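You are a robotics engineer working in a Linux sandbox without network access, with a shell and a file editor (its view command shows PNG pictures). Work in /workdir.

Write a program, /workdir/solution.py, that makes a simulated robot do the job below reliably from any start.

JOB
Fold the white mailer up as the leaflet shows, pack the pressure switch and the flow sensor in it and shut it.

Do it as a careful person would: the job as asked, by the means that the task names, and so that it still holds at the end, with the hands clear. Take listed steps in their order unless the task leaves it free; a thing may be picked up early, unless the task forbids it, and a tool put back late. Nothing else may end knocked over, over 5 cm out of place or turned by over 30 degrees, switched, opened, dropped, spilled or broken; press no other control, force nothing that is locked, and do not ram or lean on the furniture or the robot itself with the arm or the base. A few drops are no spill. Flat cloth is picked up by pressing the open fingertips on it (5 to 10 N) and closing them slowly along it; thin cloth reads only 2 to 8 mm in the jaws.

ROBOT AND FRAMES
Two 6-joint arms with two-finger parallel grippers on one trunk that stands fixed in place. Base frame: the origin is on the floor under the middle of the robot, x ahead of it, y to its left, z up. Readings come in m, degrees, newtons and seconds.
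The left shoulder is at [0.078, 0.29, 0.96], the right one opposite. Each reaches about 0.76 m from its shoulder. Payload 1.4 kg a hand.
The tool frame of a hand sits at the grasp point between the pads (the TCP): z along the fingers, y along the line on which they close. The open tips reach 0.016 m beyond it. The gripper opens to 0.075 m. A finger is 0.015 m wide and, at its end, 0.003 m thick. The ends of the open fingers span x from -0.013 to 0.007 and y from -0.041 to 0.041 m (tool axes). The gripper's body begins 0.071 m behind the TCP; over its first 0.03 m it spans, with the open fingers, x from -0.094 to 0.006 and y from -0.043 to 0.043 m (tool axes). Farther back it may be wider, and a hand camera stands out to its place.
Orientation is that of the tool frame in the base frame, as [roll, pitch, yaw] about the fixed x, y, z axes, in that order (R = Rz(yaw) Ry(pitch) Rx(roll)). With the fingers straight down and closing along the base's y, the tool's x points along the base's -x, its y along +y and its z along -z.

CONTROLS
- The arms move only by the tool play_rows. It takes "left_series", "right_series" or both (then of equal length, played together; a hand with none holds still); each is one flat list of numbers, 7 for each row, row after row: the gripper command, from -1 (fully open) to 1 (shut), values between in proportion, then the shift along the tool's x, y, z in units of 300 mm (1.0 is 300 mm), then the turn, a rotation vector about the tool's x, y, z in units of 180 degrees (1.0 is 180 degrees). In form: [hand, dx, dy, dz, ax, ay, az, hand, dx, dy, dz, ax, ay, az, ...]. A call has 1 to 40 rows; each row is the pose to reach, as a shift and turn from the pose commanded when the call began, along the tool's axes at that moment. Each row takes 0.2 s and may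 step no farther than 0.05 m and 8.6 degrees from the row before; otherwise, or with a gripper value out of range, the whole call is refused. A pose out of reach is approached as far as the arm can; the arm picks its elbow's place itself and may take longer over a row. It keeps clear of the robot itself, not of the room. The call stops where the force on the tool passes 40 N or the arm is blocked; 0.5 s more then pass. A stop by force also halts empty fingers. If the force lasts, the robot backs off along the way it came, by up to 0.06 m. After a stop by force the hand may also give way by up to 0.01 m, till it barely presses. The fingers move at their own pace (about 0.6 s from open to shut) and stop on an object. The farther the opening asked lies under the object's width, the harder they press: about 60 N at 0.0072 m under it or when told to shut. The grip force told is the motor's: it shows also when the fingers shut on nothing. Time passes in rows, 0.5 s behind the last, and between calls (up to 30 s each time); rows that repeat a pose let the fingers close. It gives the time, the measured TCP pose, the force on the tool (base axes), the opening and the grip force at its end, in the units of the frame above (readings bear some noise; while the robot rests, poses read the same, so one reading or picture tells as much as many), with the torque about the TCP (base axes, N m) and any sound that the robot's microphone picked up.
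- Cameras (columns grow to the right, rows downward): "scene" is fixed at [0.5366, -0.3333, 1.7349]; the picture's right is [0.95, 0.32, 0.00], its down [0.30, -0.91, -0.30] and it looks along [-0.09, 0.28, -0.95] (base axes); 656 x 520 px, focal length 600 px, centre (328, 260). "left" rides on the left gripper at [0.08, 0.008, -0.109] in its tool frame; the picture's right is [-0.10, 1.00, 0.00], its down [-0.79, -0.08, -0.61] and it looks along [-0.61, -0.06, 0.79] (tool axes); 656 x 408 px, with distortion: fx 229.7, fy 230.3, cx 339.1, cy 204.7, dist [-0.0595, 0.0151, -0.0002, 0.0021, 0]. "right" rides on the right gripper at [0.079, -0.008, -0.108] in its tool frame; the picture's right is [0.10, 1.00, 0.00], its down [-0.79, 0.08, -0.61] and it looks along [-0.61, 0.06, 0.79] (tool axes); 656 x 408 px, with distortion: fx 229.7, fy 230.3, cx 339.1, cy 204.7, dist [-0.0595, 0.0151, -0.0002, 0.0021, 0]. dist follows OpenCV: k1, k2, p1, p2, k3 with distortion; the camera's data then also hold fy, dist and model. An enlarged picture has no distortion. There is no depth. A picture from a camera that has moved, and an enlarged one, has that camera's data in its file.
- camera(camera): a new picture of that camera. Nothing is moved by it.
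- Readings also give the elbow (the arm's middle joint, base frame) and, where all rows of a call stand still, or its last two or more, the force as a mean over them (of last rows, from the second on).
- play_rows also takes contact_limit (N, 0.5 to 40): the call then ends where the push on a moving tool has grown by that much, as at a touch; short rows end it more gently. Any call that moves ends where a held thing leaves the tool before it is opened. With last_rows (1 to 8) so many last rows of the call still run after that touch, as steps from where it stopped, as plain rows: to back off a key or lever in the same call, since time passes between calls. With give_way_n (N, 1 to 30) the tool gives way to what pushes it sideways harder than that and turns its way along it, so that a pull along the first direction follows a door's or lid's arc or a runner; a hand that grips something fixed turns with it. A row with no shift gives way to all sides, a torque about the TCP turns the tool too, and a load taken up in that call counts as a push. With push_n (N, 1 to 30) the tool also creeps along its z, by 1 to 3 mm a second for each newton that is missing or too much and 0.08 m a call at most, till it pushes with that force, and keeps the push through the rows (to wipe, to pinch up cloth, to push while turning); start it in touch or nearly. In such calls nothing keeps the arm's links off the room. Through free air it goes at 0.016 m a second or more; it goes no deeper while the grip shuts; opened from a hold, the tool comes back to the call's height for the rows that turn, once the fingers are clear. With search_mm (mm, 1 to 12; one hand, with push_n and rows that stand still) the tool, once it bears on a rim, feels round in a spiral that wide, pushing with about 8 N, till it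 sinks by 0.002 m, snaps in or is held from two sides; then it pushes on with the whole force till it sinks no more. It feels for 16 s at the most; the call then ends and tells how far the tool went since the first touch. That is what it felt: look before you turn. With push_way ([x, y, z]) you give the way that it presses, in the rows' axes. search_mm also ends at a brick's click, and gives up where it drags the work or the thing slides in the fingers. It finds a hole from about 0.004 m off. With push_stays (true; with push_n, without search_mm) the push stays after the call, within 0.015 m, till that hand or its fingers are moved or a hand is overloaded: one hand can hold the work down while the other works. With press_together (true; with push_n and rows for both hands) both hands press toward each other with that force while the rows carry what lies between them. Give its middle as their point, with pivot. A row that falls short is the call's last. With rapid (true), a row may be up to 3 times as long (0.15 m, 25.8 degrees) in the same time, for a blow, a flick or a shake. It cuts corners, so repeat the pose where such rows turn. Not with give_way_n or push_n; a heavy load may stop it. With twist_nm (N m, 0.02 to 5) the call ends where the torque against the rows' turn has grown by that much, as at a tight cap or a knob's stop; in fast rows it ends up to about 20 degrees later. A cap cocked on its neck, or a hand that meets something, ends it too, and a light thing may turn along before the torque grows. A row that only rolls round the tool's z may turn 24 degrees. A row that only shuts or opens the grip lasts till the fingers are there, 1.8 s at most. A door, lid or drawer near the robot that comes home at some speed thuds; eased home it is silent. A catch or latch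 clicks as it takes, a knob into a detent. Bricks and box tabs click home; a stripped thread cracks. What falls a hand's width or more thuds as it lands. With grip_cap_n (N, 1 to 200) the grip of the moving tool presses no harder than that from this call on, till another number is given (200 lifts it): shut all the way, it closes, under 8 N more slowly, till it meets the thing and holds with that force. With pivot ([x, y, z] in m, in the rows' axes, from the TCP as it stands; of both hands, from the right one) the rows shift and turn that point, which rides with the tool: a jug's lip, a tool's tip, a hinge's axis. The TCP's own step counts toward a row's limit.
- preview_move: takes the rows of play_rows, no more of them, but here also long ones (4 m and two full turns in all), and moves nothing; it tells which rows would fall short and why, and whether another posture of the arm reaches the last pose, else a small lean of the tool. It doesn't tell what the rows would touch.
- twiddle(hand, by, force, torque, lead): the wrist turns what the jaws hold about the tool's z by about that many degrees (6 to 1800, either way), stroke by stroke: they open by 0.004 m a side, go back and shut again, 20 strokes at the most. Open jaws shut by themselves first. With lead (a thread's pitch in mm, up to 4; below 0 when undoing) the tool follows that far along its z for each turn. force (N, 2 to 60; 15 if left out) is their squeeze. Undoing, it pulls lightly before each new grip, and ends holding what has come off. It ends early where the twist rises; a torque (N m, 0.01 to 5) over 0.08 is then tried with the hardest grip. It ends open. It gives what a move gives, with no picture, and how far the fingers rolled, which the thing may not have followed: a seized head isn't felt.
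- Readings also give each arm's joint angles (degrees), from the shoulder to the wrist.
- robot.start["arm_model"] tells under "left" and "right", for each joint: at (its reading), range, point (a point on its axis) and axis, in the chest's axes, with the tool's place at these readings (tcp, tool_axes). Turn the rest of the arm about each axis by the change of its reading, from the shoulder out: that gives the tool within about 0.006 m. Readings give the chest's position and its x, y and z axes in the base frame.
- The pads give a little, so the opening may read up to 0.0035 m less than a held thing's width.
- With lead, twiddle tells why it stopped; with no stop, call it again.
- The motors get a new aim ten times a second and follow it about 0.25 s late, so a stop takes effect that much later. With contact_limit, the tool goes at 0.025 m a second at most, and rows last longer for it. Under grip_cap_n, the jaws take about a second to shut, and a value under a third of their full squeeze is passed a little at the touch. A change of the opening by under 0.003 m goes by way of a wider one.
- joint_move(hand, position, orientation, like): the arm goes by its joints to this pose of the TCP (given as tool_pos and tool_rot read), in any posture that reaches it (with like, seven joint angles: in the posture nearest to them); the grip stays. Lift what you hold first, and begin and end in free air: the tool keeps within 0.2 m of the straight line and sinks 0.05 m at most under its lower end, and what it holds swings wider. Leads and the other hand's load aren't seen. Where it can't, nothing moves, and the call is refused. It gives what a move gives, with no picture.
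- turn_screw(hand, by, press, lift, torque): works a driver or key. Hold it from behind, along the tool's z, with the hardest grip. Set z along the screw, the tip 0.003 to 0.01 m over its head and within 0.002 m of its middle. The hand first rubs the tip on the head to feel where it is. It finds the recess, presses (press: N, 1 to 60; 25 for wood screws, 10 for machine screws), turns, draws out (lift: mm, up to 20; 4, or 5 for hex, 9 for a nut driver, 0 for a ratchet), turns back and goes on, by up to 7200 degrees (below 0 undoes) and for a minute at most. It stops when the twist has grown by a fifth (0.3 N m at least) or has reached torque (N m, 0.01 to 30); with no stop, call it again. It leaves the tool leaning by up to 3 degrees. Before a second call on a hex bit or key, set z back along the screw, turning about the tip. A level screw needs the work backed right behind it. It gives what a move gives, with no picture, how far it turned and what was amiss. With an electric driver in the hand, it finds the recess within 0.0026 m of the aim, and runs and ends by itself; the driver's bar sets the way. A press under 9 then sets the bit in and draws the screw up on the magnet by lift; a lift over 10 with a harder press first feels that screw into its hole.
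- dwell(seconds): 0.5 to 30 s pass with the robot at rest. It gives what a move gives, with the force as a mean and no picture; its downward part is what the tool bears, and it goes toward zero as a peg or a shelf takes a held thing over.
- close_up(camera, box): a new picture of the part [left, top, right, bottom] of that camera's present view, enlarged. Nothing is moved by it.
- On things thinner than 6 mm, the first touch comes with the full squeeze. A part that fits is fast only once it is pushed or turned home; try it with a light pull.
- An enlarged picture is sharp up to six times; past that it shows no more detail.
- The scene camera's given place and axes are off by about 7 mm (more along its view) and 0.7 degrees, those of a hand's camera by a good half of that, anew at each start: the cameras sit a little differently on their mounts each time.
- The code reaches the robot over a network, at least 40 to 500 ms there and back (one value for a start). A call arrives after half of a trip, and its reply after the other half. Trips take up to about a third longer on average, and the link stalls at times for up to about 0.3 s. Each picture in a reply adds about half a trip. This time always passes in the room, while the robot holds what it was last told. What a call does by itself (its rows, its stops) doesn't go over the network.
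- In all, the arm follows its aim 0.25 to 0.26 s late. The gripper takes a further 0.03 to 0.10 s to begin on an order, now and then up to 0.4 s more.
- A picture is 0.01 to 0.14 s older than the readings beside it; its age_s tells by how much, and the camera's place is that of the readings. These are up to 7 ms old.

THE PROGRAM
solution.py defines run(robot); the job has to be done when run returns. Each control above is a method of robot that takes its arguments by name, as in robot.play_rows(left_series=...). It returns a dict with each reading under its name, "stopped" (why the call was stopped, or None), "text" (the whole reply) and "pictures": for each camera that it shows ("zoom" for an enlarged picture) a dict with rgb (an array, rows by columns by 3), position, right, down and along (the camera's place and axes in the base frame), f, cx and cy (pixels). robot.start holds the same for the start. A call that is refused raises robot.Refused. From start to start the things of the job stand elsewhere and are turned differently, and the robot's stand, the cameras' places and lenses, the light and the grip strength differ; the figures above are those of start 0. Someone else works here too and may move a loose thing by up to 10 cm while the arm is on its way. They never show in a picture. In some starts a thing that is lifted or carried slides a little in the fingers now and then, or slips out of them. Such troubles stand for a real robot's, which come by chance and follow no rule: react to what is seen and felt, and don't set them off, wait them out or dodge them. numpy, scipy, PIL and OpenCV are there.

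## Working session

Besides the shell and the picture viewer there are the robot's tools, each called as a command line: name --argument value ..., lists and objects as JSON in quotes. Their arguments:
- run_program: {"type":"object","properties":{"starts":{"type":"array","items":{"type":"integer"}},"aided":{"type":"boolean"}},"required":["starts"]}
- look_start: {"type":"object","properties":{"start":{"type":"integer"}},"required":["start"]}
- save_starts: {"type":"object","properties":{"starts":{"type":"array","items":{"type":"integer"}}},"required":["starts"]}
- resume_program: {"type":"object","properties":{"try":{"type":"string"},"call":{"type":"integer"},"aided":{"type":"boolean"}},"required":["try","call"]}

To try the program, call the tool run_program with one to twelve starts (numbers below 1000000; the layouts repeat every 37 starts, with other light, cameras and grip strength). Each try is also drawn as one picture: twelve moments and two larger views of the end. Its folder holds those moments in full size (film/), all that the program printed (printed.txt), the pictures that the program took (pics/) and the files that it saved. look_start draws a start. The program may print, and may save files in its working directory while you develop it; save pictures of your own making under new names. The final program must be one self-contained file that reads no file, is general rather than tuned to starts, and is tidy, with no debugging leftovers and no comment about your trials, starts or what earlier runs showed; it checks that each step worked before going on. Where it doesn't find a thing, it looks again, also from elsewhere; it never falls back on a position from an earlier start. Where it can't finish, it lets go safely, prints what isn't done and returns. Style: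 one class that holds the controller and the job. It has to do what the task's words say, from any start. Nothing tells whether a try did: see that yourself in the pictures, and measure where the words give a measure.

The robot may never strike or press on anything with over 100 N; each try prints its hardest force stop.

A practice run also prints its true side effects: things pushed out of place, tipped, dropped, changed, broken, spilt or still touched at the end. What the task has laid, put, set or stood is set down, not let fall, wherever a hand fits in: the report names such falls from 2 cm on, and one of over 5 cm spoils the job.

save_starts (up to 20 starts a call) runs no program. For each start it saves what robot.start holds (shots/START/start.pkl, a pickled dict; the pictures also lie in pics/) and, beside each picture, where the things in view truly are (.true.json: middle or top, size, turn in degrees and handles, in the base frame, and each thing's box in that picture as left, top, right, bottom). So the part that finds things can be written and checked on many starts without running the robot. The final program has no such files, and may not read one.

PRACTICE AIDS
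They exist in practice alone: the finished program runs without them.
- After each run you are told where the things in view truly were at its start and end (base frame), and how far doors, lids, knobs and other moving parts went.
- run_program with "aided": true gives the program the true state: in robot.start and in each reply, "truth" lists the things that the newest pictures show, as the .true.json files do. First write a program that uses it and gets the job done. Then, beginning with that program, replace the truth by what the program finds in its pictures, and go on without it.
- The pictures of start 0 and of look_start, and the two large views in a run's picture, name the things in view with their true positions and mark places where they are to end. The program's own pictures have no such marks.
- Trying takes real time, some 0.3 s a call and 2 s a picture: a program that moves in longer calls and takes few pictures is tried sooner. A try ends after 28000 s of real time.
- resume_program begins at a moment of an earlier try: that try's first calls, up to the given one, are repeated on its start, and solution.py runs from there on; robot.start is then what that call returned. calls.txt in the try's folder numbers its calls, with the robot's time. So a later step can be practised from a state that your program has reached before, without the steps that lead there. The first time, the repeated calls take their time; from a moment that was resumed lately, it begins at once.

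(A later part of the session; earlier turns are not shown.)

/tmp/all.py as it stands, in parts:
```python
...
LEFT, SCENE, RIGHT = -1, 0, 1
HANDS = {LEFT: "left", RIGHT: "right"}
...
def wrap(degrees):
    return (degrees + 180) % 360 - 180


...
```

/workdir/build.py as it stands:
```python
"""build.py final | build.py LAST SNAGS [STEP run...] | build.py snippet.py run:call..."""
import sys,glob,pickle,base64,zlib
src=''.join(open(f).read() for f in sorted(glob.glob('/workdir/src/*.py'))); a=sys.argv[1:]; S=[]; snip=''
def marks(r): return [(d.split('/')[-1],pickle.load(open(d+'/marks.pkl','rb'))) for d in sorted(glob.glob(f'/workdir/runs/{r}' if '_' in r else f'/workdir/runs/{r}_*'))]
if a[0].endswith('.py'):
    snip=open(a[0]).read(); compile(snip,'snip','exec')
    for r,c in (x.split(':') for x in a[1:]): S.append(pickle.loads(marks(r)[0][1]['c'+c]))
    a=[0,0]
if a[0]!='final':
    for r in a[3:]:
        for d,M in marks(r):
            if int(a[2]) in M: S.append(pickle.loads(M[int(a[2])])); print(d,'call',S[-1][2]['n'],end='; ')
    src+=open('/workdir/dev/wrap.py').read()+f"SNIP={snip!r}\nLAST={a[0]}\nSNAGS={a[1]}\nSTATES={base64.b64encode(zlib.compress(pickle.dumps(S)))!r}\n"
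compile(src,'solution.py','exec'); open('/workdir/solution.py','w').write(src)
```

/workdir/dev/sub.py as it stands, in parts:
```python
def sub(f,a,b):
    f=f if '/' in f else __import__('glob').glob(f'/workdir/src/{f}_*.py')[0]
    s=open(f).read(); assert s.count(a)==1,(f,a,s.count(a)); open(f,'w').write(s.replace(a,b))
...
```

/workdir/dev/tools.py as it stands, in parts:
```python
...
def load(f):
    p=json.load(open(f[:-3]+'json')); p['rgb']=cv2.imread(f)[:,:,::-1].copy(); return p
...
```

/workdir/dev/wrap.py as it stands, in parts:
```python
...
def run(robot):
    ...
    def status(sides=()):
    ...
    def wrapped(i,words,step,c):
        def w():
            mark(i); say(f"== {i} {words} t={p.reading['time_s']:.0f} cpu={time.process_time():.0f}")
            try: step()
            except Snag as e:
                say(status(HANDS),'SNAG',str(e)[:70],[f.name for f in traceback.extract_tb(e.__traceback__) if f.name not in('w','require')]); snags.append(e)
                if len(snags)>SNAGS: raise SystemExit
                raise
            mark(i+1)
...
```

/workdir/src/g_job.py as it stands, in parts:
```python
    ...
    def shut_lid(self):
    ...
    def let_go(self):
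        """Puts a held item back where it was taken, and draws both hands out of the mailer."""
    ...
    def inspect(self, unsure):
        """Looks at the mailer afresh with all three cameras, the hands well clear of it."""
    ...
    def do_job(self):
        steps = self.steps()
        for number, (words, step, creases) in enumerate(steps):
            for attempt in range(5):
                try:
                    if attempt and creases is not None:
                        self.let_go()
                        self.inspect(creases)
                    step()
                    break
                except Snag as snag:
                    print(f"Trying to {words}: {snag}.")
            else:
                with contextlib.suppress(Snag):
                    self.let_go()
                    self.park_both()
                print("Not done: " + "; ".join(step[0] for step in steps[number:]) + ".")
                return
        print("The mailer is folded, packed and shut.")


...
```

```bash
cd /workdir; cat src/d_acts.py
```

```text
# ---------------------------------------------------------------- what the hands do, in the mailer's frame
# An act is a list of beats. A beat is one hand's move, or a tuple of moves that both hands make together,
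# or a dict of the angles that creases have come to, or the share of its way that the mailer is taken by the moves that follow.

Move = namedtuple("Move", "side hand opening force moment", defaults=(0, 0 * Z, 0 * Z))


def moves_of(beat):
    return [beat] if isinstance(beat, Move) else list(beat)


def placed(frame, move):
    return Move(move.side, frame @ move.hand, move.opening, frame[:3, :3] @ move.force, frame[:3, :3] @ move.moment)


def led(move, motion=np.eye(4), press=0):
    """A hold carried along with a motion, pressing down with so many newtons."""
    return Move(move.side, motion @ move.hand, move.opening, -press * Z)


def backed(move, distance, opening):
    return Move(move.side, move.hand @ pose(-distance * Z), opening)


def braced(hold, pusher, press):
    """A hold that sets itself against most of the other hand's level push."""
    force = -0.7 * pusher.force * (1, 1, 0)
    return hold._replace(force=force - press * Z, moment=np.cross((pusher.hand - hold.hand)[:3, 3], force))


def taking(hold, distance=75, opening=38):
    """Open jaws come on to the card and shut; close to the bench they open less."""
    opening = np.clip(2 * (hold.hand[2, 3] - 9) / (abs(hold.hand[2, 1]) + 0.01), 22, opening)
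    return [backed(hold, distance, opening), backed(hold, 0, opening), backed(hold, 0, 0)]


def leaving(hold, distance=75, opening=32):
    return taking(hold, distance, opening)[::-1]


def in_panel(name, shape, spot, along, camera_side, ahead=0):
    """A hand that lies in a panel's plane, so that its jaws close on the card."""
    return folded(name, shape) @ aim((*spot, CARD / 2 + ahead), (*along, 0), (*camera_side, 0))


def off_panel(name, shape, spot, behind):
    """A point behind a panel, on the side that ends up outside."""
    return carry(folded(name, shape), (*spot, CARD / 2 - behind))


def refold(name, shape, **angles):
    """The motion of a panel when some creases change to these angles."""
    return folded(name, {**shape, **angles}) @ inv(folded(name, shape))


def viewpoint(side, target, heading, lean, distance, roll=0):
    """A shut hand whose camera looks at a point, past the fingers."""
    ray = leaning(heading, lean)
    eye = aim(target - distance * ray, ray, leaning(heading, lean - 90)) @ turn(Z, roll) @ turn(Y, 17)
    return Move(side, eye @ pose((-80, 0, 125)))


def outward(side, point):
    """The heading from a shoulder to a point."""
    return atan(point[1] + side * SHOULDER_Y, point[0] - SHOULDER_X)


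def reach_to(side, point):
    return norm(point[:2] - (SHOULDER_X, -side * SHOULDER_Y))


SPOTS = np.array([(-115, 0), (115, 0), (0, -20), (0, 165), (-170, 0), (170, 0), (-55, 130), (55, 130)])


def sliding(start, goal, spots):
    """Two fingertips press on the flat blank and drag it from one place to another."""
    def fingers(share, height, press=0, drag=0):
        here, onward = frames_at(start + np.outer((share, share + 0.01), goal - start))
        moves = []
        for side, spot in zip(HANDS, spots):
            tip, next_tip = (carry(frame, (*spot, CARD + height)) for frame in (here, onward))
            heading, reach = outward(side, tip), reach_to(side, tip)
            hand = aim(tip, leaning(heading, np.interp(reach, (180, 300, 420, 620), (-14, 0, 6, 42))), leaning(heading, -90))
            moves.append(placed(inv(here), Move(side, hand, 0, drag * unit(next_tip - tip) - press * Z)))
        return [float(share), tuple(moves)]

    drag = [beat for share in (*np.linspace(0, 1, 9), 1) for beat in fingers(share, 0, 13, 7)]
    return fingers(0, 45) + fingers(0, 4) + fingers(0, 0) + fingers(0, 0, 13) + drag + fingers(1, 0, 13) + fingers(1, 1) + fingers(1, 80)


def prying(tilt, opening, press, height=CARD, shut=False):
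    """The left hand stands with one finger on the floor; the other one is at the front wall's edge."""
    inner = pose((-35, -44 + 0.4 * (opening - 63), height)) @ turn(X, -tilt) @ aim(0 * Z, -Z, -X)
    return Move(LEFT, inner @ pose(-(opening / 2 + 2) * Y), 0 if shut else opening, -press * Z)


PRY_DOWN = [prying(-3, 72, 0, 50), prying(-3, 72, 0, 8), prying(-3, 72, 13), prying(-3, 63, 13), prying(-3, 63, 18), prying(-3, 63, 18)]
PRY_UP = [prying(-3, 63, 22, shut=True)] + [prying(tilt, 63, 22, shut=True) for tilt in (1, 5, 10, 15, 19)]
PRY_OFF = [prying(19, 75, 8), prying(19, 75, 0), prying(19, 75, 0, 60)]


def front_pusher(angle, radius=44, behind=5, force=0, lean=55):
    tip = off_panel("front", {"front": angle}, (30, -51.5 - radius), behind)
    return Move(RIGHT, aim(tip, leaning(105, lean), -X), 0, force * np.array([0, sin(angle), cos(angle)]))


UNDER_FRONT = [front_pusher(18, 88), front_pusher(0, 70, -4, lean=50), front_pusher(0, 44, -4, lean=51), front_pusher(22, 42)]


def pinning(spot, heading, press):
    """The left hand comes down and presses on the card."""
    def finger(height, press=0):
        return Move(LEFT, aim((*spot, CARD + 3) - height * leaning(heading, 22), leaning(heading, 30), -X), 0, -press * Z)

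    return [finger(70), finger(25), finger(4), finger(0), finger(0, 3), finger(0, 12), finger(0, press), finger(0, press)]


def floor_raised(angle):
    return turn(X, -angle, PANELS["back"].hinge)


def floor_lifter(angle):
    move = front_pusher(14, np.interp(angle, (15, 55), (42, 30)), 4)
    return move._replace(hand=pose(carry(floor_raised(angle), move.hand[:3, 3]), move.hand[:3, :3]))


PIN_BACK, PIN_FLOOR = pinning((0, 92), -50, 12), pinning((22, 20), 0, 18)
RAISE_FLOOR = [beat for angle in (5, 15, 25, 40, 55, 70, 82, 92, 92, 75, 60, 45, 30, 18, 8)
               for beat in ({"back": angle, "tip": -angle}, floor_lifter(angle))] + [{"back": 38, "tip": 0, "front": 30}]
LAY_FLOOR = [led(PIN_FLOOR[-1], pose(carry(floor_raised(angle), (0, 20, 7)) - (0, 20, CARD + 2))) for angle in (90, 65, 45, 30, 15, 0)] + PIN_FLOOR[-5:]
RAISE_FRONT = [(pusher, PIN_FLOOR[-1]._replace(force=PIN_FLOOR[-1].force - pusher.force * Y)) for angle in (*np.linspace(30, 136, 8), 144, 149, 149)
               for pusher in [front_pusher(angle, force=np.interp(angle, (30, 55, 85), (0, 2, 3)))]]
OFF_FRONT = [(front_pusher(120), PIN_FLOOR[-1])] + [front_pusher(angle) for angle in (100, 80, 60)] + [front_pusher(60, 80, 15), {"front": 71}]
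FIRST_FOLDS = [{}] + PRY_DOWN + UNDER_FRONT[:2] + PRY_UP + UNDER_FRONT[2:] + PRY_OFF + PIN_BACK + RAISE_FLOOR + LAY_FLOOR + RAISE_FRONT + OFF_FRONT


def front_hold(side, shape):
    return Move(side, in_panel("front", shape, (side * 45, -81.5), (0, 1), (-1, 0)))


def slant_front_hold(side, shape):
    return Move(side, in_panel("front", shape, (side * 42, -80), (-side * sin(28), cos(28)), (side, 0)))


def lid_hold(side, shape):
    return Move(side, in_panel("lid", shape, (side * 56, 160), (-side * cos(35), -sin(35)), (0, -1)))


def ear_hold(side, shape):
    return Move(side, in_panel(("back ear", side), shape, (side * 99, 87), (-side * cos(40), -sin(40)), (0, -1)))


def wall_hold(side, _):
    return Move(side, aim((side * 80, 0, 32), leaning(90, 55), -Y))


def raising_back(angle):
    """Folds the back wall far over by its left ear, taking the mailer along to where the arm can do so."""
    def hold(back, press):
        return led(ear_hold(LEFT, {"back": back}), press=press)

    act = []
    for share in np.linspace(0, 1, 7)[1:]:
        back = angle + share * (100 - angle)
        act += [share, {"back": back}, hold(back, 2)]
    return act + [hold(back, 3) for back in (115, 130, 144, 144, 125, 105, 78)] + [{"back": 70}]


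def carrying(hold):
    return [beat for share in np.linspace(0, 1, 7)[1:] for beat in (share, {}, led(hold))]


def steadying(side, back):
    """The hand on the lid stands the back wall at an angle and presses down along it."""
    return lid_hold(side, {"back": back})._replace(force=-8 * np.array([0, cos(back), sin(back)]) - 0.05 * (back - 70) * Y)


def standing_back(side, back):
    """The hand first raises the wall by bending the lid, so that the mailer doesn't skid away under the pressure."""
    bent, steady = lid_hold(side, {"back": back, "lid": 12}), steadying(side, back)
    return [bent, bent, bent._replace(force=steady.force), steady, {"back": back, "lid": 0}]


def folding_back_ear(side, shape):
    """A finger pushes a back ear far round."""
    def finger(angle, radius=None, behind=6, up=0):
        tip = off_panel(ear, {**shape, ear: angle}, (side * (80 + (radius or 27 + angle / 10)), 75.5), behind) + up * Z
        slant = turn(X, np.interp(angle, (0, 60), (24, 10))) @ turn(Z, -side * angle / 10)
        return Move(side, pose(tip) @ slant @ aim(0 * Z, leaning(90 + 90 * side, 48), side * X))

    ear = ("back ear", side)
    return ([finger(0, 75, 20, 30), finger(0, 65, 20), finger(0, 30, 20)] + [finger(a) for a in (0, 20, 40, 60, 80, 100, 120, 135, 150, 150)]
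            + [finger(a, 40, 9) for a in (120, 90, 60)] + [finger(50, 70, 20, 10), {ear: 72}])


def folding_front_ear(side, shape):
    """A finger sweeps a front ear round, and the jaws press it flat on its wall, so that it springs back to a right angle."""
    def jaws(u, ahead, opening=0, height=24):
        return Move(side, in_panel("front", shape, (side * u, -51.5 - height), (-side * sin(46), cos(46)), (side, 0), ahead - opening / 2), opening)

    def sweep(angle, push=0):
        radius = np.interp(angle, (60, 120), (36, 31))
        ahead = (radius + 2 * push) * sin(angle) - 4 * cos(angle)
        force = folded("front", shape)[:3, :3] @ (-side * sin(angle), 0, max(0, cos(angle)))
        return jaws(80 + radius * cos(angle) + 3 * sin(angle), ahead, max(0, ahead + 12))._replace(force=push * force)

    return ([jaws(140, 40, 0, 38), jaws(148, -21, 0, 34), jaws(116, -20, 0, 28)]
            + [sweep(angle, np.interp(angle, (0, 20, 120, 160), (0, 2, 2, 0))) for angle in range(0, 161, 20)]
            + [jaws(55, 7, 20)] + [jaws(56, 1.5)] * 3 + [sweep(angle) for angle in range(160, 59, -20)]
            + [jaws(115, 40, 50, 35), jaws(125, 20, 0, 75), {("front ear", side): 88}])


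def ear_jaws(side, u, v, height, opening=0):
    """Jaws that reach over the front wall and straddle both ears of a side, the outer finger at u."""
    return Move(side, aim((side * (u - opening / 2), v, height), leaning(90, np.interp(height, (12, 28), (43, 56))), -Y), opening)


def gathering_ears(side):
    """The outer finger sweeps the back ear in, and the other hand stands the back wall upright."""
    jaws = [ear_jaws(side, *numbers) for numbers in ((107, -20, 100, 50), (107, 6, 62, 50), (107, 18, 34, 50), (84, 18, 30, 32))]
    return jaws + [steadying(-side, 96), ear_jaws(side, 82, 14, 20, 22), ear_jaws(side, 81, 10, 13, 8), {"back": 92}]


def pinching_ears(side, v):
    """The jaws shut on both ears, their tips at v; the other hand then bends the lid out of the side panels' way."""
    pinch = ear_jaws(side, 79, v, 13)
    return ([ear_jaws(side, 81, v, 13, 8)] * 3 + [pinch] * 3 + [led(pinch, press=3)]
            + [lid_hold(-side, {"back": 92, "lid": lid}) for lid in (0, -12, -24, -24, -10)]
            + [{"back": 92, "lid": -9, ("front ear", side): 92, ("back ear", side): 92, ("back ear", -side): 88}])


def wall_jaws(side, u, height, lean, opening=0, force=(0, 0)):
    """The inner finger's tip at a place in the side wall's section; the hand leans outward."""
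    middle = (side * (u + opening / 2 * cos(lean)), -3, height - opening / 2 * sin(lean))
    return Move(side, pose(middle) @ turn(Y, side * lean) @ aim(0 * Z, leaning(90, 30), -Y), opening, np.array([side * force[0], 0, force[1]]))


def under_side(side, hold):
    """The holding hand rolls the mailer so that the other one gets under the side panel."""
    rolled = led(hold, turn(Y, -9 * side, (-83 * side, 0, 0)))
    return [wall_jaws(side, 215, 60, 55), led(hold), (rolled, wall_jaws(side, 215, 30, 55)), wall_jaws(side, 212, 12, 55),
            wall_jaws(side, 178, 12, 55), wall_jaws(side, 178, 30, 55), led(hold), hold]


def raising_side(side, angles=(25, 35, 45, 55, 65, 75, 82, 88)):
    radii = np.interp(angles, (20, 60), (97, 90))
    return [wall_jaws(side, 83.3 + r * cos(a), 1.5 + r * sin(a), 55, 0, (-sin(a), cos(a))) for a, r in zip(angles, radii)]


def creasing_side(side, hold):
    """Raises a side panel and lets it spring back halfway, where it keeps the ears in."""
    return (under_side(side, hold) + raising_side(side) + raising_side(side, (100, 112, 112, 90, 70, 50))
            + [wall_jaws(side, 190, 100, 55), {("outer", side): 52, ("top", side): 5, ("inner", side): 5}])


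def standing_side(side):
    """Stands a side panel upright that has been creased before."""
    return [wall_jaws(side, 200, 90, 55), wall_jaws(side, 180, 48, 55)] + raising_side(side)[1:]


def rolling(side):
    """One finger rolls the inner wall over the ears while the other one stays outside the outer wall."""
    act = []
    for angle in range(15, 151, 15):
        u, height = 80 - 33 * sin(angle) + 4.85 * cos(angle), 56.6 + 33 * cos(angle) + 4.85 * sin(angle)
        lean = np.interp(angle, (0, 45, 90, 135, 170), (55, 50, 30, 10, 0))
        opening = max(0, (np.interp(angle, (0, 30, 120, 170), (85, 89, 88, 85.5)) - u) / cos(lean))
        act.append(wall_jaws(side, u, height, lean, opening, (-2.5 * max(cos(angle), 0), -2.5 * sin(angle))))
    return act


def clamping(side):
    """The jaws close on the double wall while they rise, so that the tab gets over the floor."""
    return [wall_jaws(side, *numbers) for numbers in ((66, 29, 2, 20), (71, 33, 4, 10), (80, 37, 6), (80, 37, 6), (80, 34, 0))]


def squaring_front(side, angle):
    """The jaws turn the front wall from that angle till its ears stand on the floor."""
    return [led(slant_front_hold(side, {"front": a}), press=8) for a in (*np.linspace(angle, 95, 6), 95)] + [{"front": 92, ("front ear", side): 88}]


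def easing_walls(ear_pinch):
    """Front and back wall lean a little inward when their ears stand on the floor; both hands set them upright."""
    pinch = led(ear_pinch, refold("back", {"back": 92.7}, back=88))
    front = led(slant_front_hold(-pinch.side, {"front": 88}), press=8)
    return [(pinch, front)] * 3 + [{"front": 88, "back": 88}]


def locking(side, press):
    """The jaws press down on the double wall; once they slip, they drag its tab into the slot."""
    return [wall_jaws(side, 80, 33, 0, 0, (0, -press))] * 2


def off_side(side):
    return [wall_jaws(side, 65, 30, 0, 30)] * 2 + [led(wall_jaws(side, 65, 90, 0, 30), pose(-30 * Y))]


Grasp = namedtuple("Grasp", "hand lean short opening awkward")


def all_grasps():
    """The hand's poses on an item, in the item's frame, from the handiest to the most awkward."""
    leans = (*range(-10, 41, 7), 43, 47, 50)
    end, skew, lean, cant, short = np.array(list(itertools.product((0, 180), range(-35, 36, 5), leans, range(-15, 16, 5), (0, 6, 12, 18))), float).T
    hands = turn(Z, skew) @ turn(X, cant) @ turn(Y, -lean) @ aim(0 * Z, -Z, -X)
    tips = hands[:, :3, 2] * (10, 10, 0) + np.outer(-short, X) + np.outer(2 + 5 * sin(lean) + np.abs(cant) / 4, Z)
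    awkward = (skew / 12) ** 2 + (cant / 8) ** 2 + ((lean - 32) / 20) ** 2 + short / 5
    return Grasp(*(column[np.argsort(awkward)] for column in (turn(Z, end) @ pose(tips) @ hands, lean, short, 57 + np.abs(skew) / 2, awkward)))


GRASPS = all_grasps()
BAYS = (-26, 26)


def picking(side, hand, opening):
    """A hand comes down on an item, takes it and lifts it; backward, this sets it down."""
    over = Move(side, pose(25 * Z) @ hand, opening)
    return [led(backed(over, 40, opening), pose(10 * Z)), over, Move(side, hand, opening)] + [Move(side, hand)] * 6 + [Move(side, pose(45 * Z) @ hand)]


def drawing(side, start, way):
    """A finger, which reaches farther than the jaws can grasp, presses on an item and draws it along."""
    def finger(point, height, press=0, drag=0):
        heading = outward(side, point)
        return Move(side, aim(point + height * Z, leaning(heading, 55), leaning(heading + 90 * side, 90)), 0, drag * unit(way) - press * Z)

    goal = start + way
    return [finger(start, 50), finger(start, 10), finger(start, 0, 4), finger(start, 0, 5, 4), finger(goal, 0, 5, 4), finger(goal, 0, 3),
            finger(goal, 10), finger(goal, 50)]


def stowing(side, u, grasp=Grasp(*(column[0] for column in GRASPS)), width=32):
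    """A hand sets an item down in the mailer, lengthwise from front to back; one that hangs askew turns flat in the jaws."""
    def jaws(height, opening=0, press=0):
        return Move(side, aim((u, 8 - 0.8 * grasp.short, height), leaning(90, np.clip(grasp.lean, 30, 42 - grasp.short / 2)), -Y), opening, -press * Z)

    return ([led(jaws(105), pose(-15 * Y)), jaws(80), jaws(18), jaws(9), jaws(9, 0, 4), jaws(9, 0, 4), jaws(9, 0, 1)]
            + [jaws(9, width + 10)] * 3 + [led(jaws(95, width + 10), pose(-5 * Y))])


def swinging_tuck(shape):
    """The right hand takes the tuck from the side and turns it over, while the left one holds the lid."""
    def pinch(angle):
        return Move(RIGHT, in_panel("tuck", {**shape, "tuck": angle}, (40, 226), (-cos(12), -sin(12)), (0, -1)))

    begun = shape.get("tuck", 0)
    return (taking(pinch(begun), 70, 38) + [led(lid_hold(LEFT, shape), press=6)] + [pinch(a) for a in (*np.linspace(begun, 104, 8), 90, 75, 60)]
            + leaving(pinch(53), 70, 30) + [{"tuck": 53}])


def wing_jaws(side, shape, u, ahead, opening=0, v=None):
    """The pushing finger's tip at u, so far ahead of the lid; the other finger is behind it."""
    spot = (side * u, v or 144 + (u - 53) * 0.3)
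    return Move(side, in_panel("lid", shape, spot, (-side * cos(24), -sin(24)), (0, -1), ahead - opening / 2), opening)


def swinging_wing(side, shape, holds):
    """The jaws take a wing and swing it round its crease."""
    def pinch(angle):
        return Move(side, in_panel(("wing", side), {**shape, ("wing", side): angle}, (side * 92, 146), (-side * cos(24), -sin(24)), (0, -1)))

    begun = shape.get(("wing", side), 0)
    return (taking(pinch(begun), 75, 38) + [led(hold, press=4) for hold in holds] + [pinch(a) for a in (*np.linspace(begun, 90, 7), 75, 60)]
            + leaving(pinch(48), 50, 22) + [{("wing", side): 47}])


def flattening_wing(side, shape, holds):
    """A finger sweeps the wing on, and the jaws end up pressing it flat on the lid."""
    def jaws(a):
        reach = np.interp(shape["lid"], (15, 45), (30, 16)) * sin(a)
        move = wing_jaws(side, shape, 72 + (30 if a < 90 else 26) * cos(a), reach - 4 * cos(a), reach + 24, np.interp(a, (90, 160), (149, 143)))
        return move._replace(force=-2 * side * (a > 80) * sin(a) * X)

    return ([wing_jaws(side, shape, 135, 30, 36, 170), wing_jaws(side, shape, 118, 17, 42, 160)]
            + [(jaws(a), *(braced(hold, jaws(a), 6) for hold in holds)) for a in range(40, 161, 20)]
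            + [wing_jaws(side, shape, 51, 7, 24)] + [(wing_hold(side, shape), *map(led, holds))] * 3 + [{("wing", side): 172}])


def wing_hold(side, shape):
    return wing_jaws(side, shape, 53, 1.5)


def tilting_lid(shape):
    """Both hands bring the lid forward, and the back wall with it, till the roots of the wings are between the side walls."""
    ends = (shape["back"], shape["lid"]), (91, max(38, shape["lid"]))
    stages = [{"back": back, "lid": lid} for back, lid in np.linspace(*ends, 4)[1:]]
    return [beat for stage in stages for beat in (stage, tuple(wing_hold(side, {**shape, **stage}) for side in HANDS))]


def off_wing(side, shape):
    return [wing_jaws(side, shape, *numbers) for numbers in ((53, 1.5), (55, 9, 18), (62, 14, 26), (80, 14, 26, 160), (125, 10, 26, 185))] + [{("wing", side): 95}]


TUCK_U = 17  # Beside the front wall's thumb notch.


def astride(front_finger, lean, opening, force):
    """The right hand with one finger ahead of the other, the front one at a point."""
    hand = pose(front_finger) @ turn(X, lean) @ aim(opening / 2 * Y, leaning(180, 20), X)
    return Move(RIGHT, hand, opening, np.array(force, float))


def tuck_jaws(shape, lean, gap, force=(0, 0, 0), behind=0):
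    """One finger on the outside of the tuck, the other one that gap behind the lid."""
    front = off_panel("tuck", shape, (TUCK_U, 242), CARD / 2 + behind)
    normal = folded("lid", shape)[:3, 2]
    span = (off_panel("lid", shape, (0, 150), CARD / 2) - front) @ normal / (turn(X, lean)[:3, 1] @ normal)
    return astride(front, lean, min(72, max(0, span) + gap), force)


def folding_tuck(hold, shape):
    def jaws(a):
        force = np.interp(a, (60, 105), (1, 4)) * np.array([0, -cos(0.85 * a + 42), -sin(0.85 * a + 42)])
        return tuck_jaws({**shape, "tuck": a}, 20, np.interp(a, (50, 80), (8, 0)), force)

    begun = np.clip(shape["tuck"], 0, 45)
    start = tuck_jaws({**shape, "tuck": begun - 3}, 20, 16, behind=6)
    return [backed(start, 40, start.opening), start] + [(jaws(a), braced(hold, jaws(a), 3)) for a in np.linspace(begun, 105, 6)] + [{"tuck": 108}]


def lowering_lid(hold, shape):
    """Both hands swing the lid down till the tuck's edge is inside the front wall."""
    jaws = {lid: tuck_jaws({**shape, "lid": lid, "tuck": 113}, 20 + 0.6 * (lid - 43), 3, (0, 3, -2)) for lid in (43, 50, 57, 63, 68)}
    return [(move, braced(led(hold, refold("lid", shape, lid=lid)), move, 2)) for lid, move in jaws.items()] + [{"lid": 68}]


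def shutting(hold, shape):
    """The right hand's back finger takes the lid over and presses it home; its front finger then sets the front wall upright."""
    def finger(lid, press, lean=5, opening=55):
        tip = off_panel("lid", {**shape, "lid": lid}, (TUCK_U, 174.6), CARD / 2)
        return astride(tip - opening * turn(X, lean)[:3, 1], lean, opening, -press * Z)

    def drawn(distance, rise):
        return led(backed(hold, distance, 18), pose(-rise * folded("lid", shape)[:3, 2]))

    return ([(finger(69, 4, 30, 44), led(hold)), finger(69, 4, 15, 50), finger(69, 4), drawn(0, 5), drawn(10, 6), drawn(50, 10), drawn(70, 20)]
            + [finger(78, 5), finger(85, 6), finger(90, 8), finger(92, 12), finger(92, 12), finger(92, 10, 18, 58)] + [finger(92, 10, 18, 37)] * 3
            + [finger(92, 6, 18, 58), finger(88, 0, 18, 58), finger(45, 0, 18, 58), led(finger(45, 0, 18, 58), pose((95, 0, 25)))]
            + [{"lid": 91, "tuck": 90, ("wing", LEFT): 95, ("wing", RIGHT): 95}])
```

```bash
cd /workdir; sed -n 286,320p src/f_class.py; cat dev/sub.py; cat b.sh o.sh; sed -n '/== 13/,$p' runs/122_start38/out.txt | cut -c1-220 | head -30; sed -n '/== 13/,$p' runs/122_start58/out.txt | cut -c1-220
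```

```text
    def hand_leeway(self, side, hands, item, mind_mailer):
        """A hand's leeway (1 is enough) at each of these poses on an item."""
        moves = picking(side, hands, 55)
        least = joint_room(true_joints(side, np.array([move.hand for move in moves[:3] + moves[-1:]]), self.faults[side])).min((0, 2)) / 6
        alive = np.flatnonzero(least > 0)
        balls = hull(side, solve(side, hands[alive]), moves[0].opening)
        rooms = [block_room(block, balls) for name, block in self.things.items() if name not in (item, TRAY)]
        rooms += [body_room(balls)] + mind_mailer * [cKDTree(card_points(self.shape)).query(balls, distance_upper_bound=70)[0]]
        below = np.minimum(balls[..., 2], block_room(self.things[TRAY], balls)) - BALL_RADII
        least[alive] = np.min([least[alive], (np.min(rooms, 0) - BALL_RADII).min(1) / 10, below[:, FINGERS:].min(1) / 8], 0)
        return least

    def fits_here(self, act):
        return self.leeway(act, self.place[None])[1][0]

    def station(self, act, places=STATIONS, together=True, drawback=lambda places: 0):
        """The best place for the mailer in an act, and the act's leeway there."""
        goals, least, cramp = self.leeway(act, places, together)
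        best = np.argmin(cramp + drawback(goals) + norm((goals - self.place) * (1, 1, 2), axis=1) / 1500)
        return goals[best], least[best]

    # ------------------------------------------------------------ looking

    def shot(self, camera, around=None):
        """A picture from a camera; given points, it is enlarged around them."""
        if around is None:
            picture = self.robot.camera(camera=CAMERAS[camera])["pictures"][CAMERAS[camera]]
        else:
            scene = self.robot.start["pictures"]["scene"]
            whole = make_view(scene, camera_pose(scene) @ nudge(self.faults[SCENE]), None) if camera == SCENE else self.shot(camera).view
            at, size = pixels(whole, around), np.array(whole.tone.shape[::-1])
            half = size / 2 * np.clip(1.1 * (np.ptp(at, axis=0) / size).max() + 0.05, 0.2, 0.9)
            middle = np.clip((at.min(0) + at.max(0)) / 2, half, size - half)
            picture = self.robot.close_up(camera=CAMERAS[camera], box=np.r_[middle - half, middle + half].astype(int).tolist())["pictures"]["zoom"]
def sub(f,a,b):
    f=f if '/' in f else __import__('glob').glob(f'/workdir/src/{f}_*.py')[0]
    s=open(f).read(); assert s.count(a)==1,(f,a,s.count(a)); open(f,'w').write(s.replace(a,b))
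def redef(f,name,text):
    """replace a def (function or method) by new text"""
    import re
    f=__import__('glob').glob(f'/workdir/src/{f}_*.py')[0]; s=open(f).read()
    m=re.search(r'^( *)def '+name+r'\(.*\n(?:\n*\1 .*\n)*',s,re.M); assert m,name
    open(f,'w').write(s[:m.start()]+text.lstrip('\n')+(s[m.end():] if text else s[m.end():].lstrip('\n')))
# brief: snags, stops and the last lines of each try of a run
for f in /workdir/runs/${1}*/out.txt; do echo "#" $(basename $(dirname $f)) $(grep -c SNAG $f) snags, last $(grep '^== [0-9]' $f | tail -1 | cut -c3-24) $(tail -1 $f); grep -B${2:-1} 'SNAG\|Error' $f | grep -v '^--' | cut -c1-230; grep '   ! ' $f | grep -v click | cut -c4-80 | head -4; done
for r in "$@"; do for f in /workdir/runs/${r}*/out.txt; do echo "#" $(basename $(dirname $f)); grep -v "  cal" $f; done; done
== 13 fold the wings in and shut the lid t=672 cpu=123
   station 320,172,-74 2.2 from 353,208,-75
   MOVED 407 pres [-34. -35.  -1.]
   MOVED 407 flow [-32. -32.   2.]
407 carry_for: L(-49 61 109)+1+5-1 o2.1 F3 box(3, 1, 0, 2)
410 approach: box(1, 0, 0, 2) front? LOOK 0.76/583 front~85
412 fold_wing: L(-51 59 109)+1+4-1 o2.1 F3 R(53 62 93)-2-2+1 o5.7 F3 box(2, -2, 0, 2) tuck=40 wingR=172 front?
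413 leave: L(-113 65 151)+1+2+0 o32.1 F2 box(1, 0, -1, 2) front?
   station 390,16,-90 1.6 from 322,171,-74
   MOVED 415 pres [  75. -156.   -1.]
   MOVED 415 flow [  58. -156.    0.]
415 carry_for: R(53 62 93)-2-1+0 o5.7 F2 box(1, 1, -2, 1)
418 approach: box(-4, 2, 1, 1) LOOK 0.81/548
   MOVED 420 pres [-1. -5. -1.]
420 fold_wing: L(-53 62 93)+1+1-1 o4.8 F3 R(44 65 93)+0-1-1 o5.7 F1 box(0, 0, 1, 1) wingL=172 front?
   MOVED 421 flow [-2. -8. -1.]
421 fold_wings: L(-53 34 85)+5-4+2 o4.8 F4 R(53 34 85)-3-6+0 o5.8 F5 box(3, 1, 0, 1) lid=35 front? back?
   MOVED 422 flow [7. 2. 0.]
422 fold_wings: R(125 13 120)+1+1-1 o26.4 F3 box(2, 6, 3, 0) back=91 wingR=103 front?
   MOVED 423 pres [ 5. -1. -1.]
425 approach: box(1, 6, -1, 0) LOOK 0.78/373 back~86(91) lid~40(35)
426 shut_lid: L(-51 36 85)+1-1-1 o4.7 F2 R(17 -9 116)+2+0+1 o38.7 F5 box(0, 8, -1, 0) lid=37 tuck=102
   MOVED 427 pres [5. 4. 0.]
   MOVED 427 flow [8. 3. 0.]
427 shut_lid: L(-51 25 73)-1+0+0 o5.0 F8 R(17 -20 77)+1+1+3 o44.0 F10 box(-3, 13, 1, 1) lid=60 tuck=106 back?
   MOVED 428 pres [10. -6. -1.]
   MOVED 428 flow [16. -7. -1.]
428 shut_lid: L(-116 11 105)-0+2+1 o17.7 F1 R(112 -15 125)-1+0-1 o57.6 F2 box(4, 26, 7, 0) tuck=57 wingL=103 front? back?
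437 inspect: box(-3, -1, 0, 0) lid=47 back? LOOK 0.79/775 tuck~77(57) wingR~89(103)
437 do_job: L(-407 -120 192)+4-1-0 o0.0 F2 R(362 -216 189)+1+1+0 o0.0 F2 back? SNAG the lid does not stay shut ['shut_lid']
== 13 fold the wings in and shut the lid t=588 cpu=93
   station 320,172,-74 1.8 from 322,240,-70
   MOVED 283 pres [ -9. -67.   0.]
   MOVED 283 flow [ -6. -67.   1.]
283 carry_for: L(-54 62 109)+3+1+3 o2.0 F4 box(-1, -4, 0, 2)
286 approach: box(2, 0, 0, 2) front? LOOK 0.74/477
288 fold_wing: L(-52 66 109)+2+1+2 o2.2 F2 R(53 62 93)-1-1+2 o5.8 F3 box(1, -1, -1, 2) lid=-2 wingR=172 tuck=46 front?
289 leave: L(-114 73 152)+1+0+1 o32.1 F1 box(1, 0, -2, 2) front?
   station 400,76,-82 1.7 from 315,173,-74
   MOVED 291 pres [  79. -100.   -2.]
   MOVED 291 flow [ 88. -97.  -5.]
291 carry_for: R(53 62 93)+1-1-1 o5.6 F4 box(2, -1, -4, 0)
294 approach: box(0, 0, 0, 0) front? LOOK 0.79/442
296 fold_wing: L(-53 63 93)+0-1-2 o4.4 F2 R(46 66 93)+1-2-1 o5.6 F1 box(1, -2, 1, 0) wingL=172 front?
297 fold_wings: L(-53 33 85)+3-3-1 o4.4 F1 R(53 33 85)-3-4-0 o5.6 F2 box(2, 2, 0, 1) lid=37 front? back?
   MOVED 298 pres [ 5. -2.  1.]
   MOVED 298 flow [ 4. -3.  1.]
298 fold_wings: R(125 12 120)-0+1-1 o26.0 F3 box(3, 5, 2, 1) back=90 wingR=103 front?
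   station 440,52,-86 1.8 from 400,74,-86
   MOVED 300 pres [ 42. -19.   0.]
   MOVED 300 flow [ 41. -18.   0.]
300 carry_for: L(-53 33 85)-0-2-1 o4.3 F4 box(0, 7, 3, 1)
303 approach: box(2, -1, -1, 1) LOOK 0.84/510
304 shut_lid: L(-49 29 85)-1-1-4 o4.3 F3 R(17 -15 115)+3-1+1 o38.9 F6 box(1, 1, -1, 0) lid=39 tuck=101
305 shut_lid: L(-49 17 69)-1-1-5 o4.3 F4 R(17 -24 69)+3-0+0 o45.6 F3 box(1, 2, 1, 0) lid=68 tuck=110 back?
   MOVED 306 pres [ 6.  1. -2.]
   MOVED 306 flow [ 5.  1. -1.]
307 shut_lid: L(-114 1 100)+0+1-0 o18.4 F2 R(112 -25 121)-1+1+0 o58.5 F3 box(2, 5, 1, 0) lid=92 wingL=103 front? back?
316 inspect: box(-1, 0, -1, 0) tuck=88 back? LOOK 0.88/970 tuck~93(88) wingL~95(103) wingR~93
== end t=711 cpu=102
```

```bash
cd /workdir; cat > /tmp/e.py <<'E'
exec(open('dev/sub.py').read())
sub('g',"                except Snag as snag:\n","                except (Snag, self.robot.Refused, ValueError, LookupError) as snag:\n")
sub('d','(91, max(38, shape["lid"]))','(91, max(41, shape["lid"]))')
sub('dev/wrap.py',"            except Snag as e:\n                say(status(HANDS),'SNAG',str(e)[:70]","            except Exception as e:\n                say(status(HANDS),'SNAG',(str if isinstance(e,Snag) else repr)(e)[:70]")
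E
python3 /tmp/e.py; cat > x.py <<'E'
p.let_go()
p.inspect(["lid", "tuck", ("wing", LEFT), ("wing", RIGHT)])
say({k:round(v) for k,v in p.shape.items()})
p.shut_lid()
E
python3 build.py x.py 122_start38:436 || python3 -c "
import pickle; print([k for k in pickle.load(open('runs/122_start38/marks.pkl','rb'))][-8:])"; python3 -c "
import pickle; print([k for k in pickle.load(open('runs/122_start38/marks.pkl','rb'))][-12:])"
```

```text
['c418', 'c420', 'c421', 'c422', 'c425', 'c426', 'c427', 'c428']
['c410', 'c412', 'c413', 'c415', 'c418', 'c420', 'c421', 'c422', 'c425', 'c426', 'c427', 'c428']
Traceback (most recent call last):
  File "/workdir/build.py", line 7, in <module>
    for r,c in (x.split(':') for x in a[1:]): S.append(pickle.loads(marks(r)[0][1]['c'+c]))
                                                                    ~~~~~~~~~~~~~~^^^^^^^
KeyError: 'c436'
```

```bash
cd /workdir; sed -i '1i p.holders.clear()' x.py; python3 build.py x.py 122_start38:428
```

```text
(no output)
```

resume_program --try "122_start38" --call 428 --aided true

```text
start 38: the program ran to its end; ended at 793 s after 13 calls; force stops 0; side effects: none; picture: runs/123_start38/film.png
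truly, at the start (base frame, m): white mailer middle [0.258, 0.09, 0.741], turned -82.0 degrees; pressure switch middle [0.646, -0.076, 0.754], turned 28.0 degrees; white mailer inside top [0.262, 0.091, 0.743], turned -82.0 degrees; flow sensor middle [0.61, 0.006, 0.754], turned 18.0 degrees; white mailer left back ear middle [0.321, 0.202, 0.741], turned to 0.0 degrees (shut 90.0, open 0.0); white mailer left lid wing middle [0.401, 0.203, 0.741], turned to 0.0 degrees (shut 90.0, open 0.0); white mailer back wall middle [0.337, 0.101, 0.741], turned to -0.0 degrees (shut 90.0, open 0.0); white mailer lid middle [0.413, 0.112, 0.741], turned to -0.0 degrees (shut 90.0, open 0.0); white mailer left outer wall middle [0.243, 0.2, 0.741], turned to -0.0 degrees (shut 90.0, open 0.0); white mailer tuck flap middle [0.486, 0.122, 0.741], turned to -0.0 degrees (shut 90.0, open 0.0); white mailer left wall top middle [0.239, 0.231, 0.741], turned to -0.0 degrees (shut 90.0, open 0.0); white mailer right inner wall middle [0.282, -0.08, 0.741], turned to -0.0 degrees (shut 90.0, open 0.0); white mailer left inner wall middle [0.234, 0.26, 0.741], turned to -0.0 degrees (shut 90.0, open 0.0); white mailer right wall top middle [0.278, -0.05, 0.741], turned to -0.0 degrees (shut 90.0, open 0.0); white mailer right lid wing middle [0.427, 0.021, 0.741], turned to 0.0 degrees (shut 90.0, open 0.0); white mailer right back ear middle [0.349, 0.0, 0.741], turned to 0.0 degrees (shut 90.0, open 0.0)
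truly, at the end (base frame, m): white mailer middle [0.411, 0.037, 0.741], turned -80.0 degrees; pressure switch middle [0.409, 0.063, 0.753], turned 10.0 degrees; white mailer right lid wing middle [0.423, -0.03, 0.817], turned to 103.5 degrees (shut 90.0, open 0.0); white mailer right wall top middle [0.425, -0.042, 0.797], turned to 80.4 degrees (shut 90.0, open 0.0); white mailer right inner wall middle [0.424, -0.039, 0.771], turned to 98.7 degrees (shut 90.0, open 0.0); white mailer right outer wall middle [0.425, -0.045, 0.769], turned to 89.6 degrees (shut 90.0, open 0.0); white mailer lid middle [0.424, 0.039, 0.831], turned to 45.0 degrees (shut 90.0, open 0.0); white mailer tuck flap middle [0.366, 0.029, 0.86], turned to 57.2 degrees (shut 90.0, open 0.0); white mailer back wall middle [0.461, 0.046, 0.769], turned to 91.4 degrees (shut 90.0, open 0.0); white mailer front wall middle [0.361, 0.028, 0.769], turned to 91.4 degrees (shut 90.0, open 0.0); white mailer left lid wing middle [0.399, 0.103, 0.817], turned to 103.1 degrees (shut 90.0, open 0.0); white mailer left wall top middle [0.396, 0.116, 0.797], turned to 82.2 degrees (shut 90.0, open 0.0); white mailer left inner wall middle [0.397, 0.112, 0.771], turned to 97.0 degrees (shut 90.0, open 0.0); white mailer left outer wall middle [0.396, 0.119, 0.769], turned to 89.5 degrees (shut 90.0, open 0.0); calibration tray middle [0.627, -0.036, 0.746], turned 24.0 degrees; mailer leaflet middle [0.631, 0.328, 0.873], turned -35.0 degrees
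truly, parts that move: white mailer left back ear turns from 90 (shut) to 0 (open) degrees: 0 at the start, -2.1 to 90.2 on the way, 89.5 at the end; white mailer left lid wing turns from 90 (shut) to 0 (open) degrees: 0 at the start, -1.1 to 172 on the way, 103.1 at the end; white mailer back wall turns from 90 (shut) to 0 (open) degrees: -0 at the start, -0.1 to 91.4 on the way, 91.4 at the end; white mailer lid turns from 90 (shut) to 0 (open) degrees: -0 at the start, -6 to 60.2 on the way, 45 at the end; white mailer left outer wall turns from 90 (shut) to 0 (open) degrees: -0 at the start, -0 to 89.9 on the way, 89.5 at the end; white mailer tuck flap turns from 90 (shut) to 0 (open) degrees: -0 at the start, -0 to 105.5 on the way, 57.2 at the end; white mailer left wall top turns from 90 (shut) to 0 (open) degrees: -0 at the start, -0 to 97.1 on the way, 82.2 at the end; white mailer right inner wall turns from 90 (shut) to 0 (open) degrees: -0 at the start, -0 to 108.1 on the way, 98.7 at the end
```

```bash
cd /workdir; sh o.sh 123 | grep -v MOVED | cut -c1-330
```

```text
# 123_start38
437 inspect: box(-3, -2, 0, 0) lid=47 front? back? LOOK 0.86/846 tuck~53 wingR~88(103)
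{'x': 418, 'y': 4, 'yaw': -82, 'z': 0, 'back': 93, 'tip': 0, 'front': 90, 'lid': 46, ('back ear', 1): 76, ('front ear', 1): 88, ('outer', 1): 90, ('top', 1): 81, ('inner', 1): 103, ('back ear', -1): 104, ('front ear', -1): 88, ('outer', -1): 90, ('top', -1): 76, ('inner', -1): 100, 'tuck': 53, ('wing', 1): 88, ('wing', -1): 104}
440 approach: box(3, 2, 0, 0) LOOK 0.80/383 tuck~51(57) wingR~88(103)
441 fold_wing: R(53 20 80)-0+0-0 o0.0 F1 box(-26, 5, 3, 0) lid=45
441 <module>: L(-401 -116 192)+2+1-0 o0.0 F1 R(53 20 80)-0+0-0 o0.0 F1 SNAG the wing did not fold over
== end t=793 cpu=4
```

```bash
cd /workdir; for r in 111 118 119 120 121 122 123; do for d in runs/${r}_*; do echo $d $(stat -c %y $d/out.txt | cut -c12-19) $(ls -tr $d/pics | head -1 | xargs -I{} stat -c %y $d/pics/{} | cut -c12-19) $(stat -c %w $d | cut -c12-19) $(tail -1 $d/out.txt); done; done
```

```text
runs/111_start1 04:02:18 00:00:00 03:25:21 == end t=822 cpu=168
runs/111_start10 03:44:53 00:00:00 03:25:52 == end t=504 cpu=91
runs/111_start14 03:52:57 00:00:00 03:25:51 == end t=688 cpu=117
runs/111_start17 03:57:44 00:00:00 03:25:20 == end t=817 cpu=116
runs/111_start20 03:53:42 00:00:00 03:25:48 == end t=786 cpu=138
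runs/111_start21 03:48:38 00:00:00 03:25:19 == end t=638 cpu=91
runs/111_start31 03:57:28 00:00:00 03:25:49 == end t=762 cpu=159
runs/111_start4 03:55:02 00:00:00 03:25:20 == end t=724 cpu=108
runs/118_start20 04:42:33 04:41:01 == end t=297 cpu=1
runs/119_start20 04:44:35 04:43:37 == end t=272 cpu=0
runs/120_start20 04:50:17 04:45:48 == end t=478 cpu=1
runs/121_start20 04:57:17 04:51:39 == end t=517 cpu=1
runs/122_start20 05:41:25 00:00:00 05:02:54 == end t=983 cpu=186
runs/122_start38 05:37:25 00:00:00 05:02:28 == end t=794 cpu=133
runs/122_start47 05:20:17 00:00:00 05:02:28 == end t=397 cpu=111
runs/122_start51 05:32:36 00:00:00 05:02:28 == end t=700 cpu=125
runs/122_start58 05:32:18 00:00:00 05:02:54 == end t=711 cpu=102
runs/122_start62 05:53:46 00:00:00 05:02:57 == end t=1263 cpu=192
runs/122_start68 05:28:13 00:00:00 05:02:28 == end t=611 cpu=120
runs/122_start73 05:32:29 00:00:00 05:02:55 == end t=716 cpu=117
runs/123_start38 06:28:22 00:00:00 06:02:19 == end t=793 cpu=4ls: cannot access 'runs/118_start20/pics': No such file or directory
ls: cannot access 'runs/119_start20/pics': No such file or directory
ls: cannot access 'runs/120_start20/pics': No such file or directory
ls: cannot access 'runs/121_start20/pics': No such file or directory
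```

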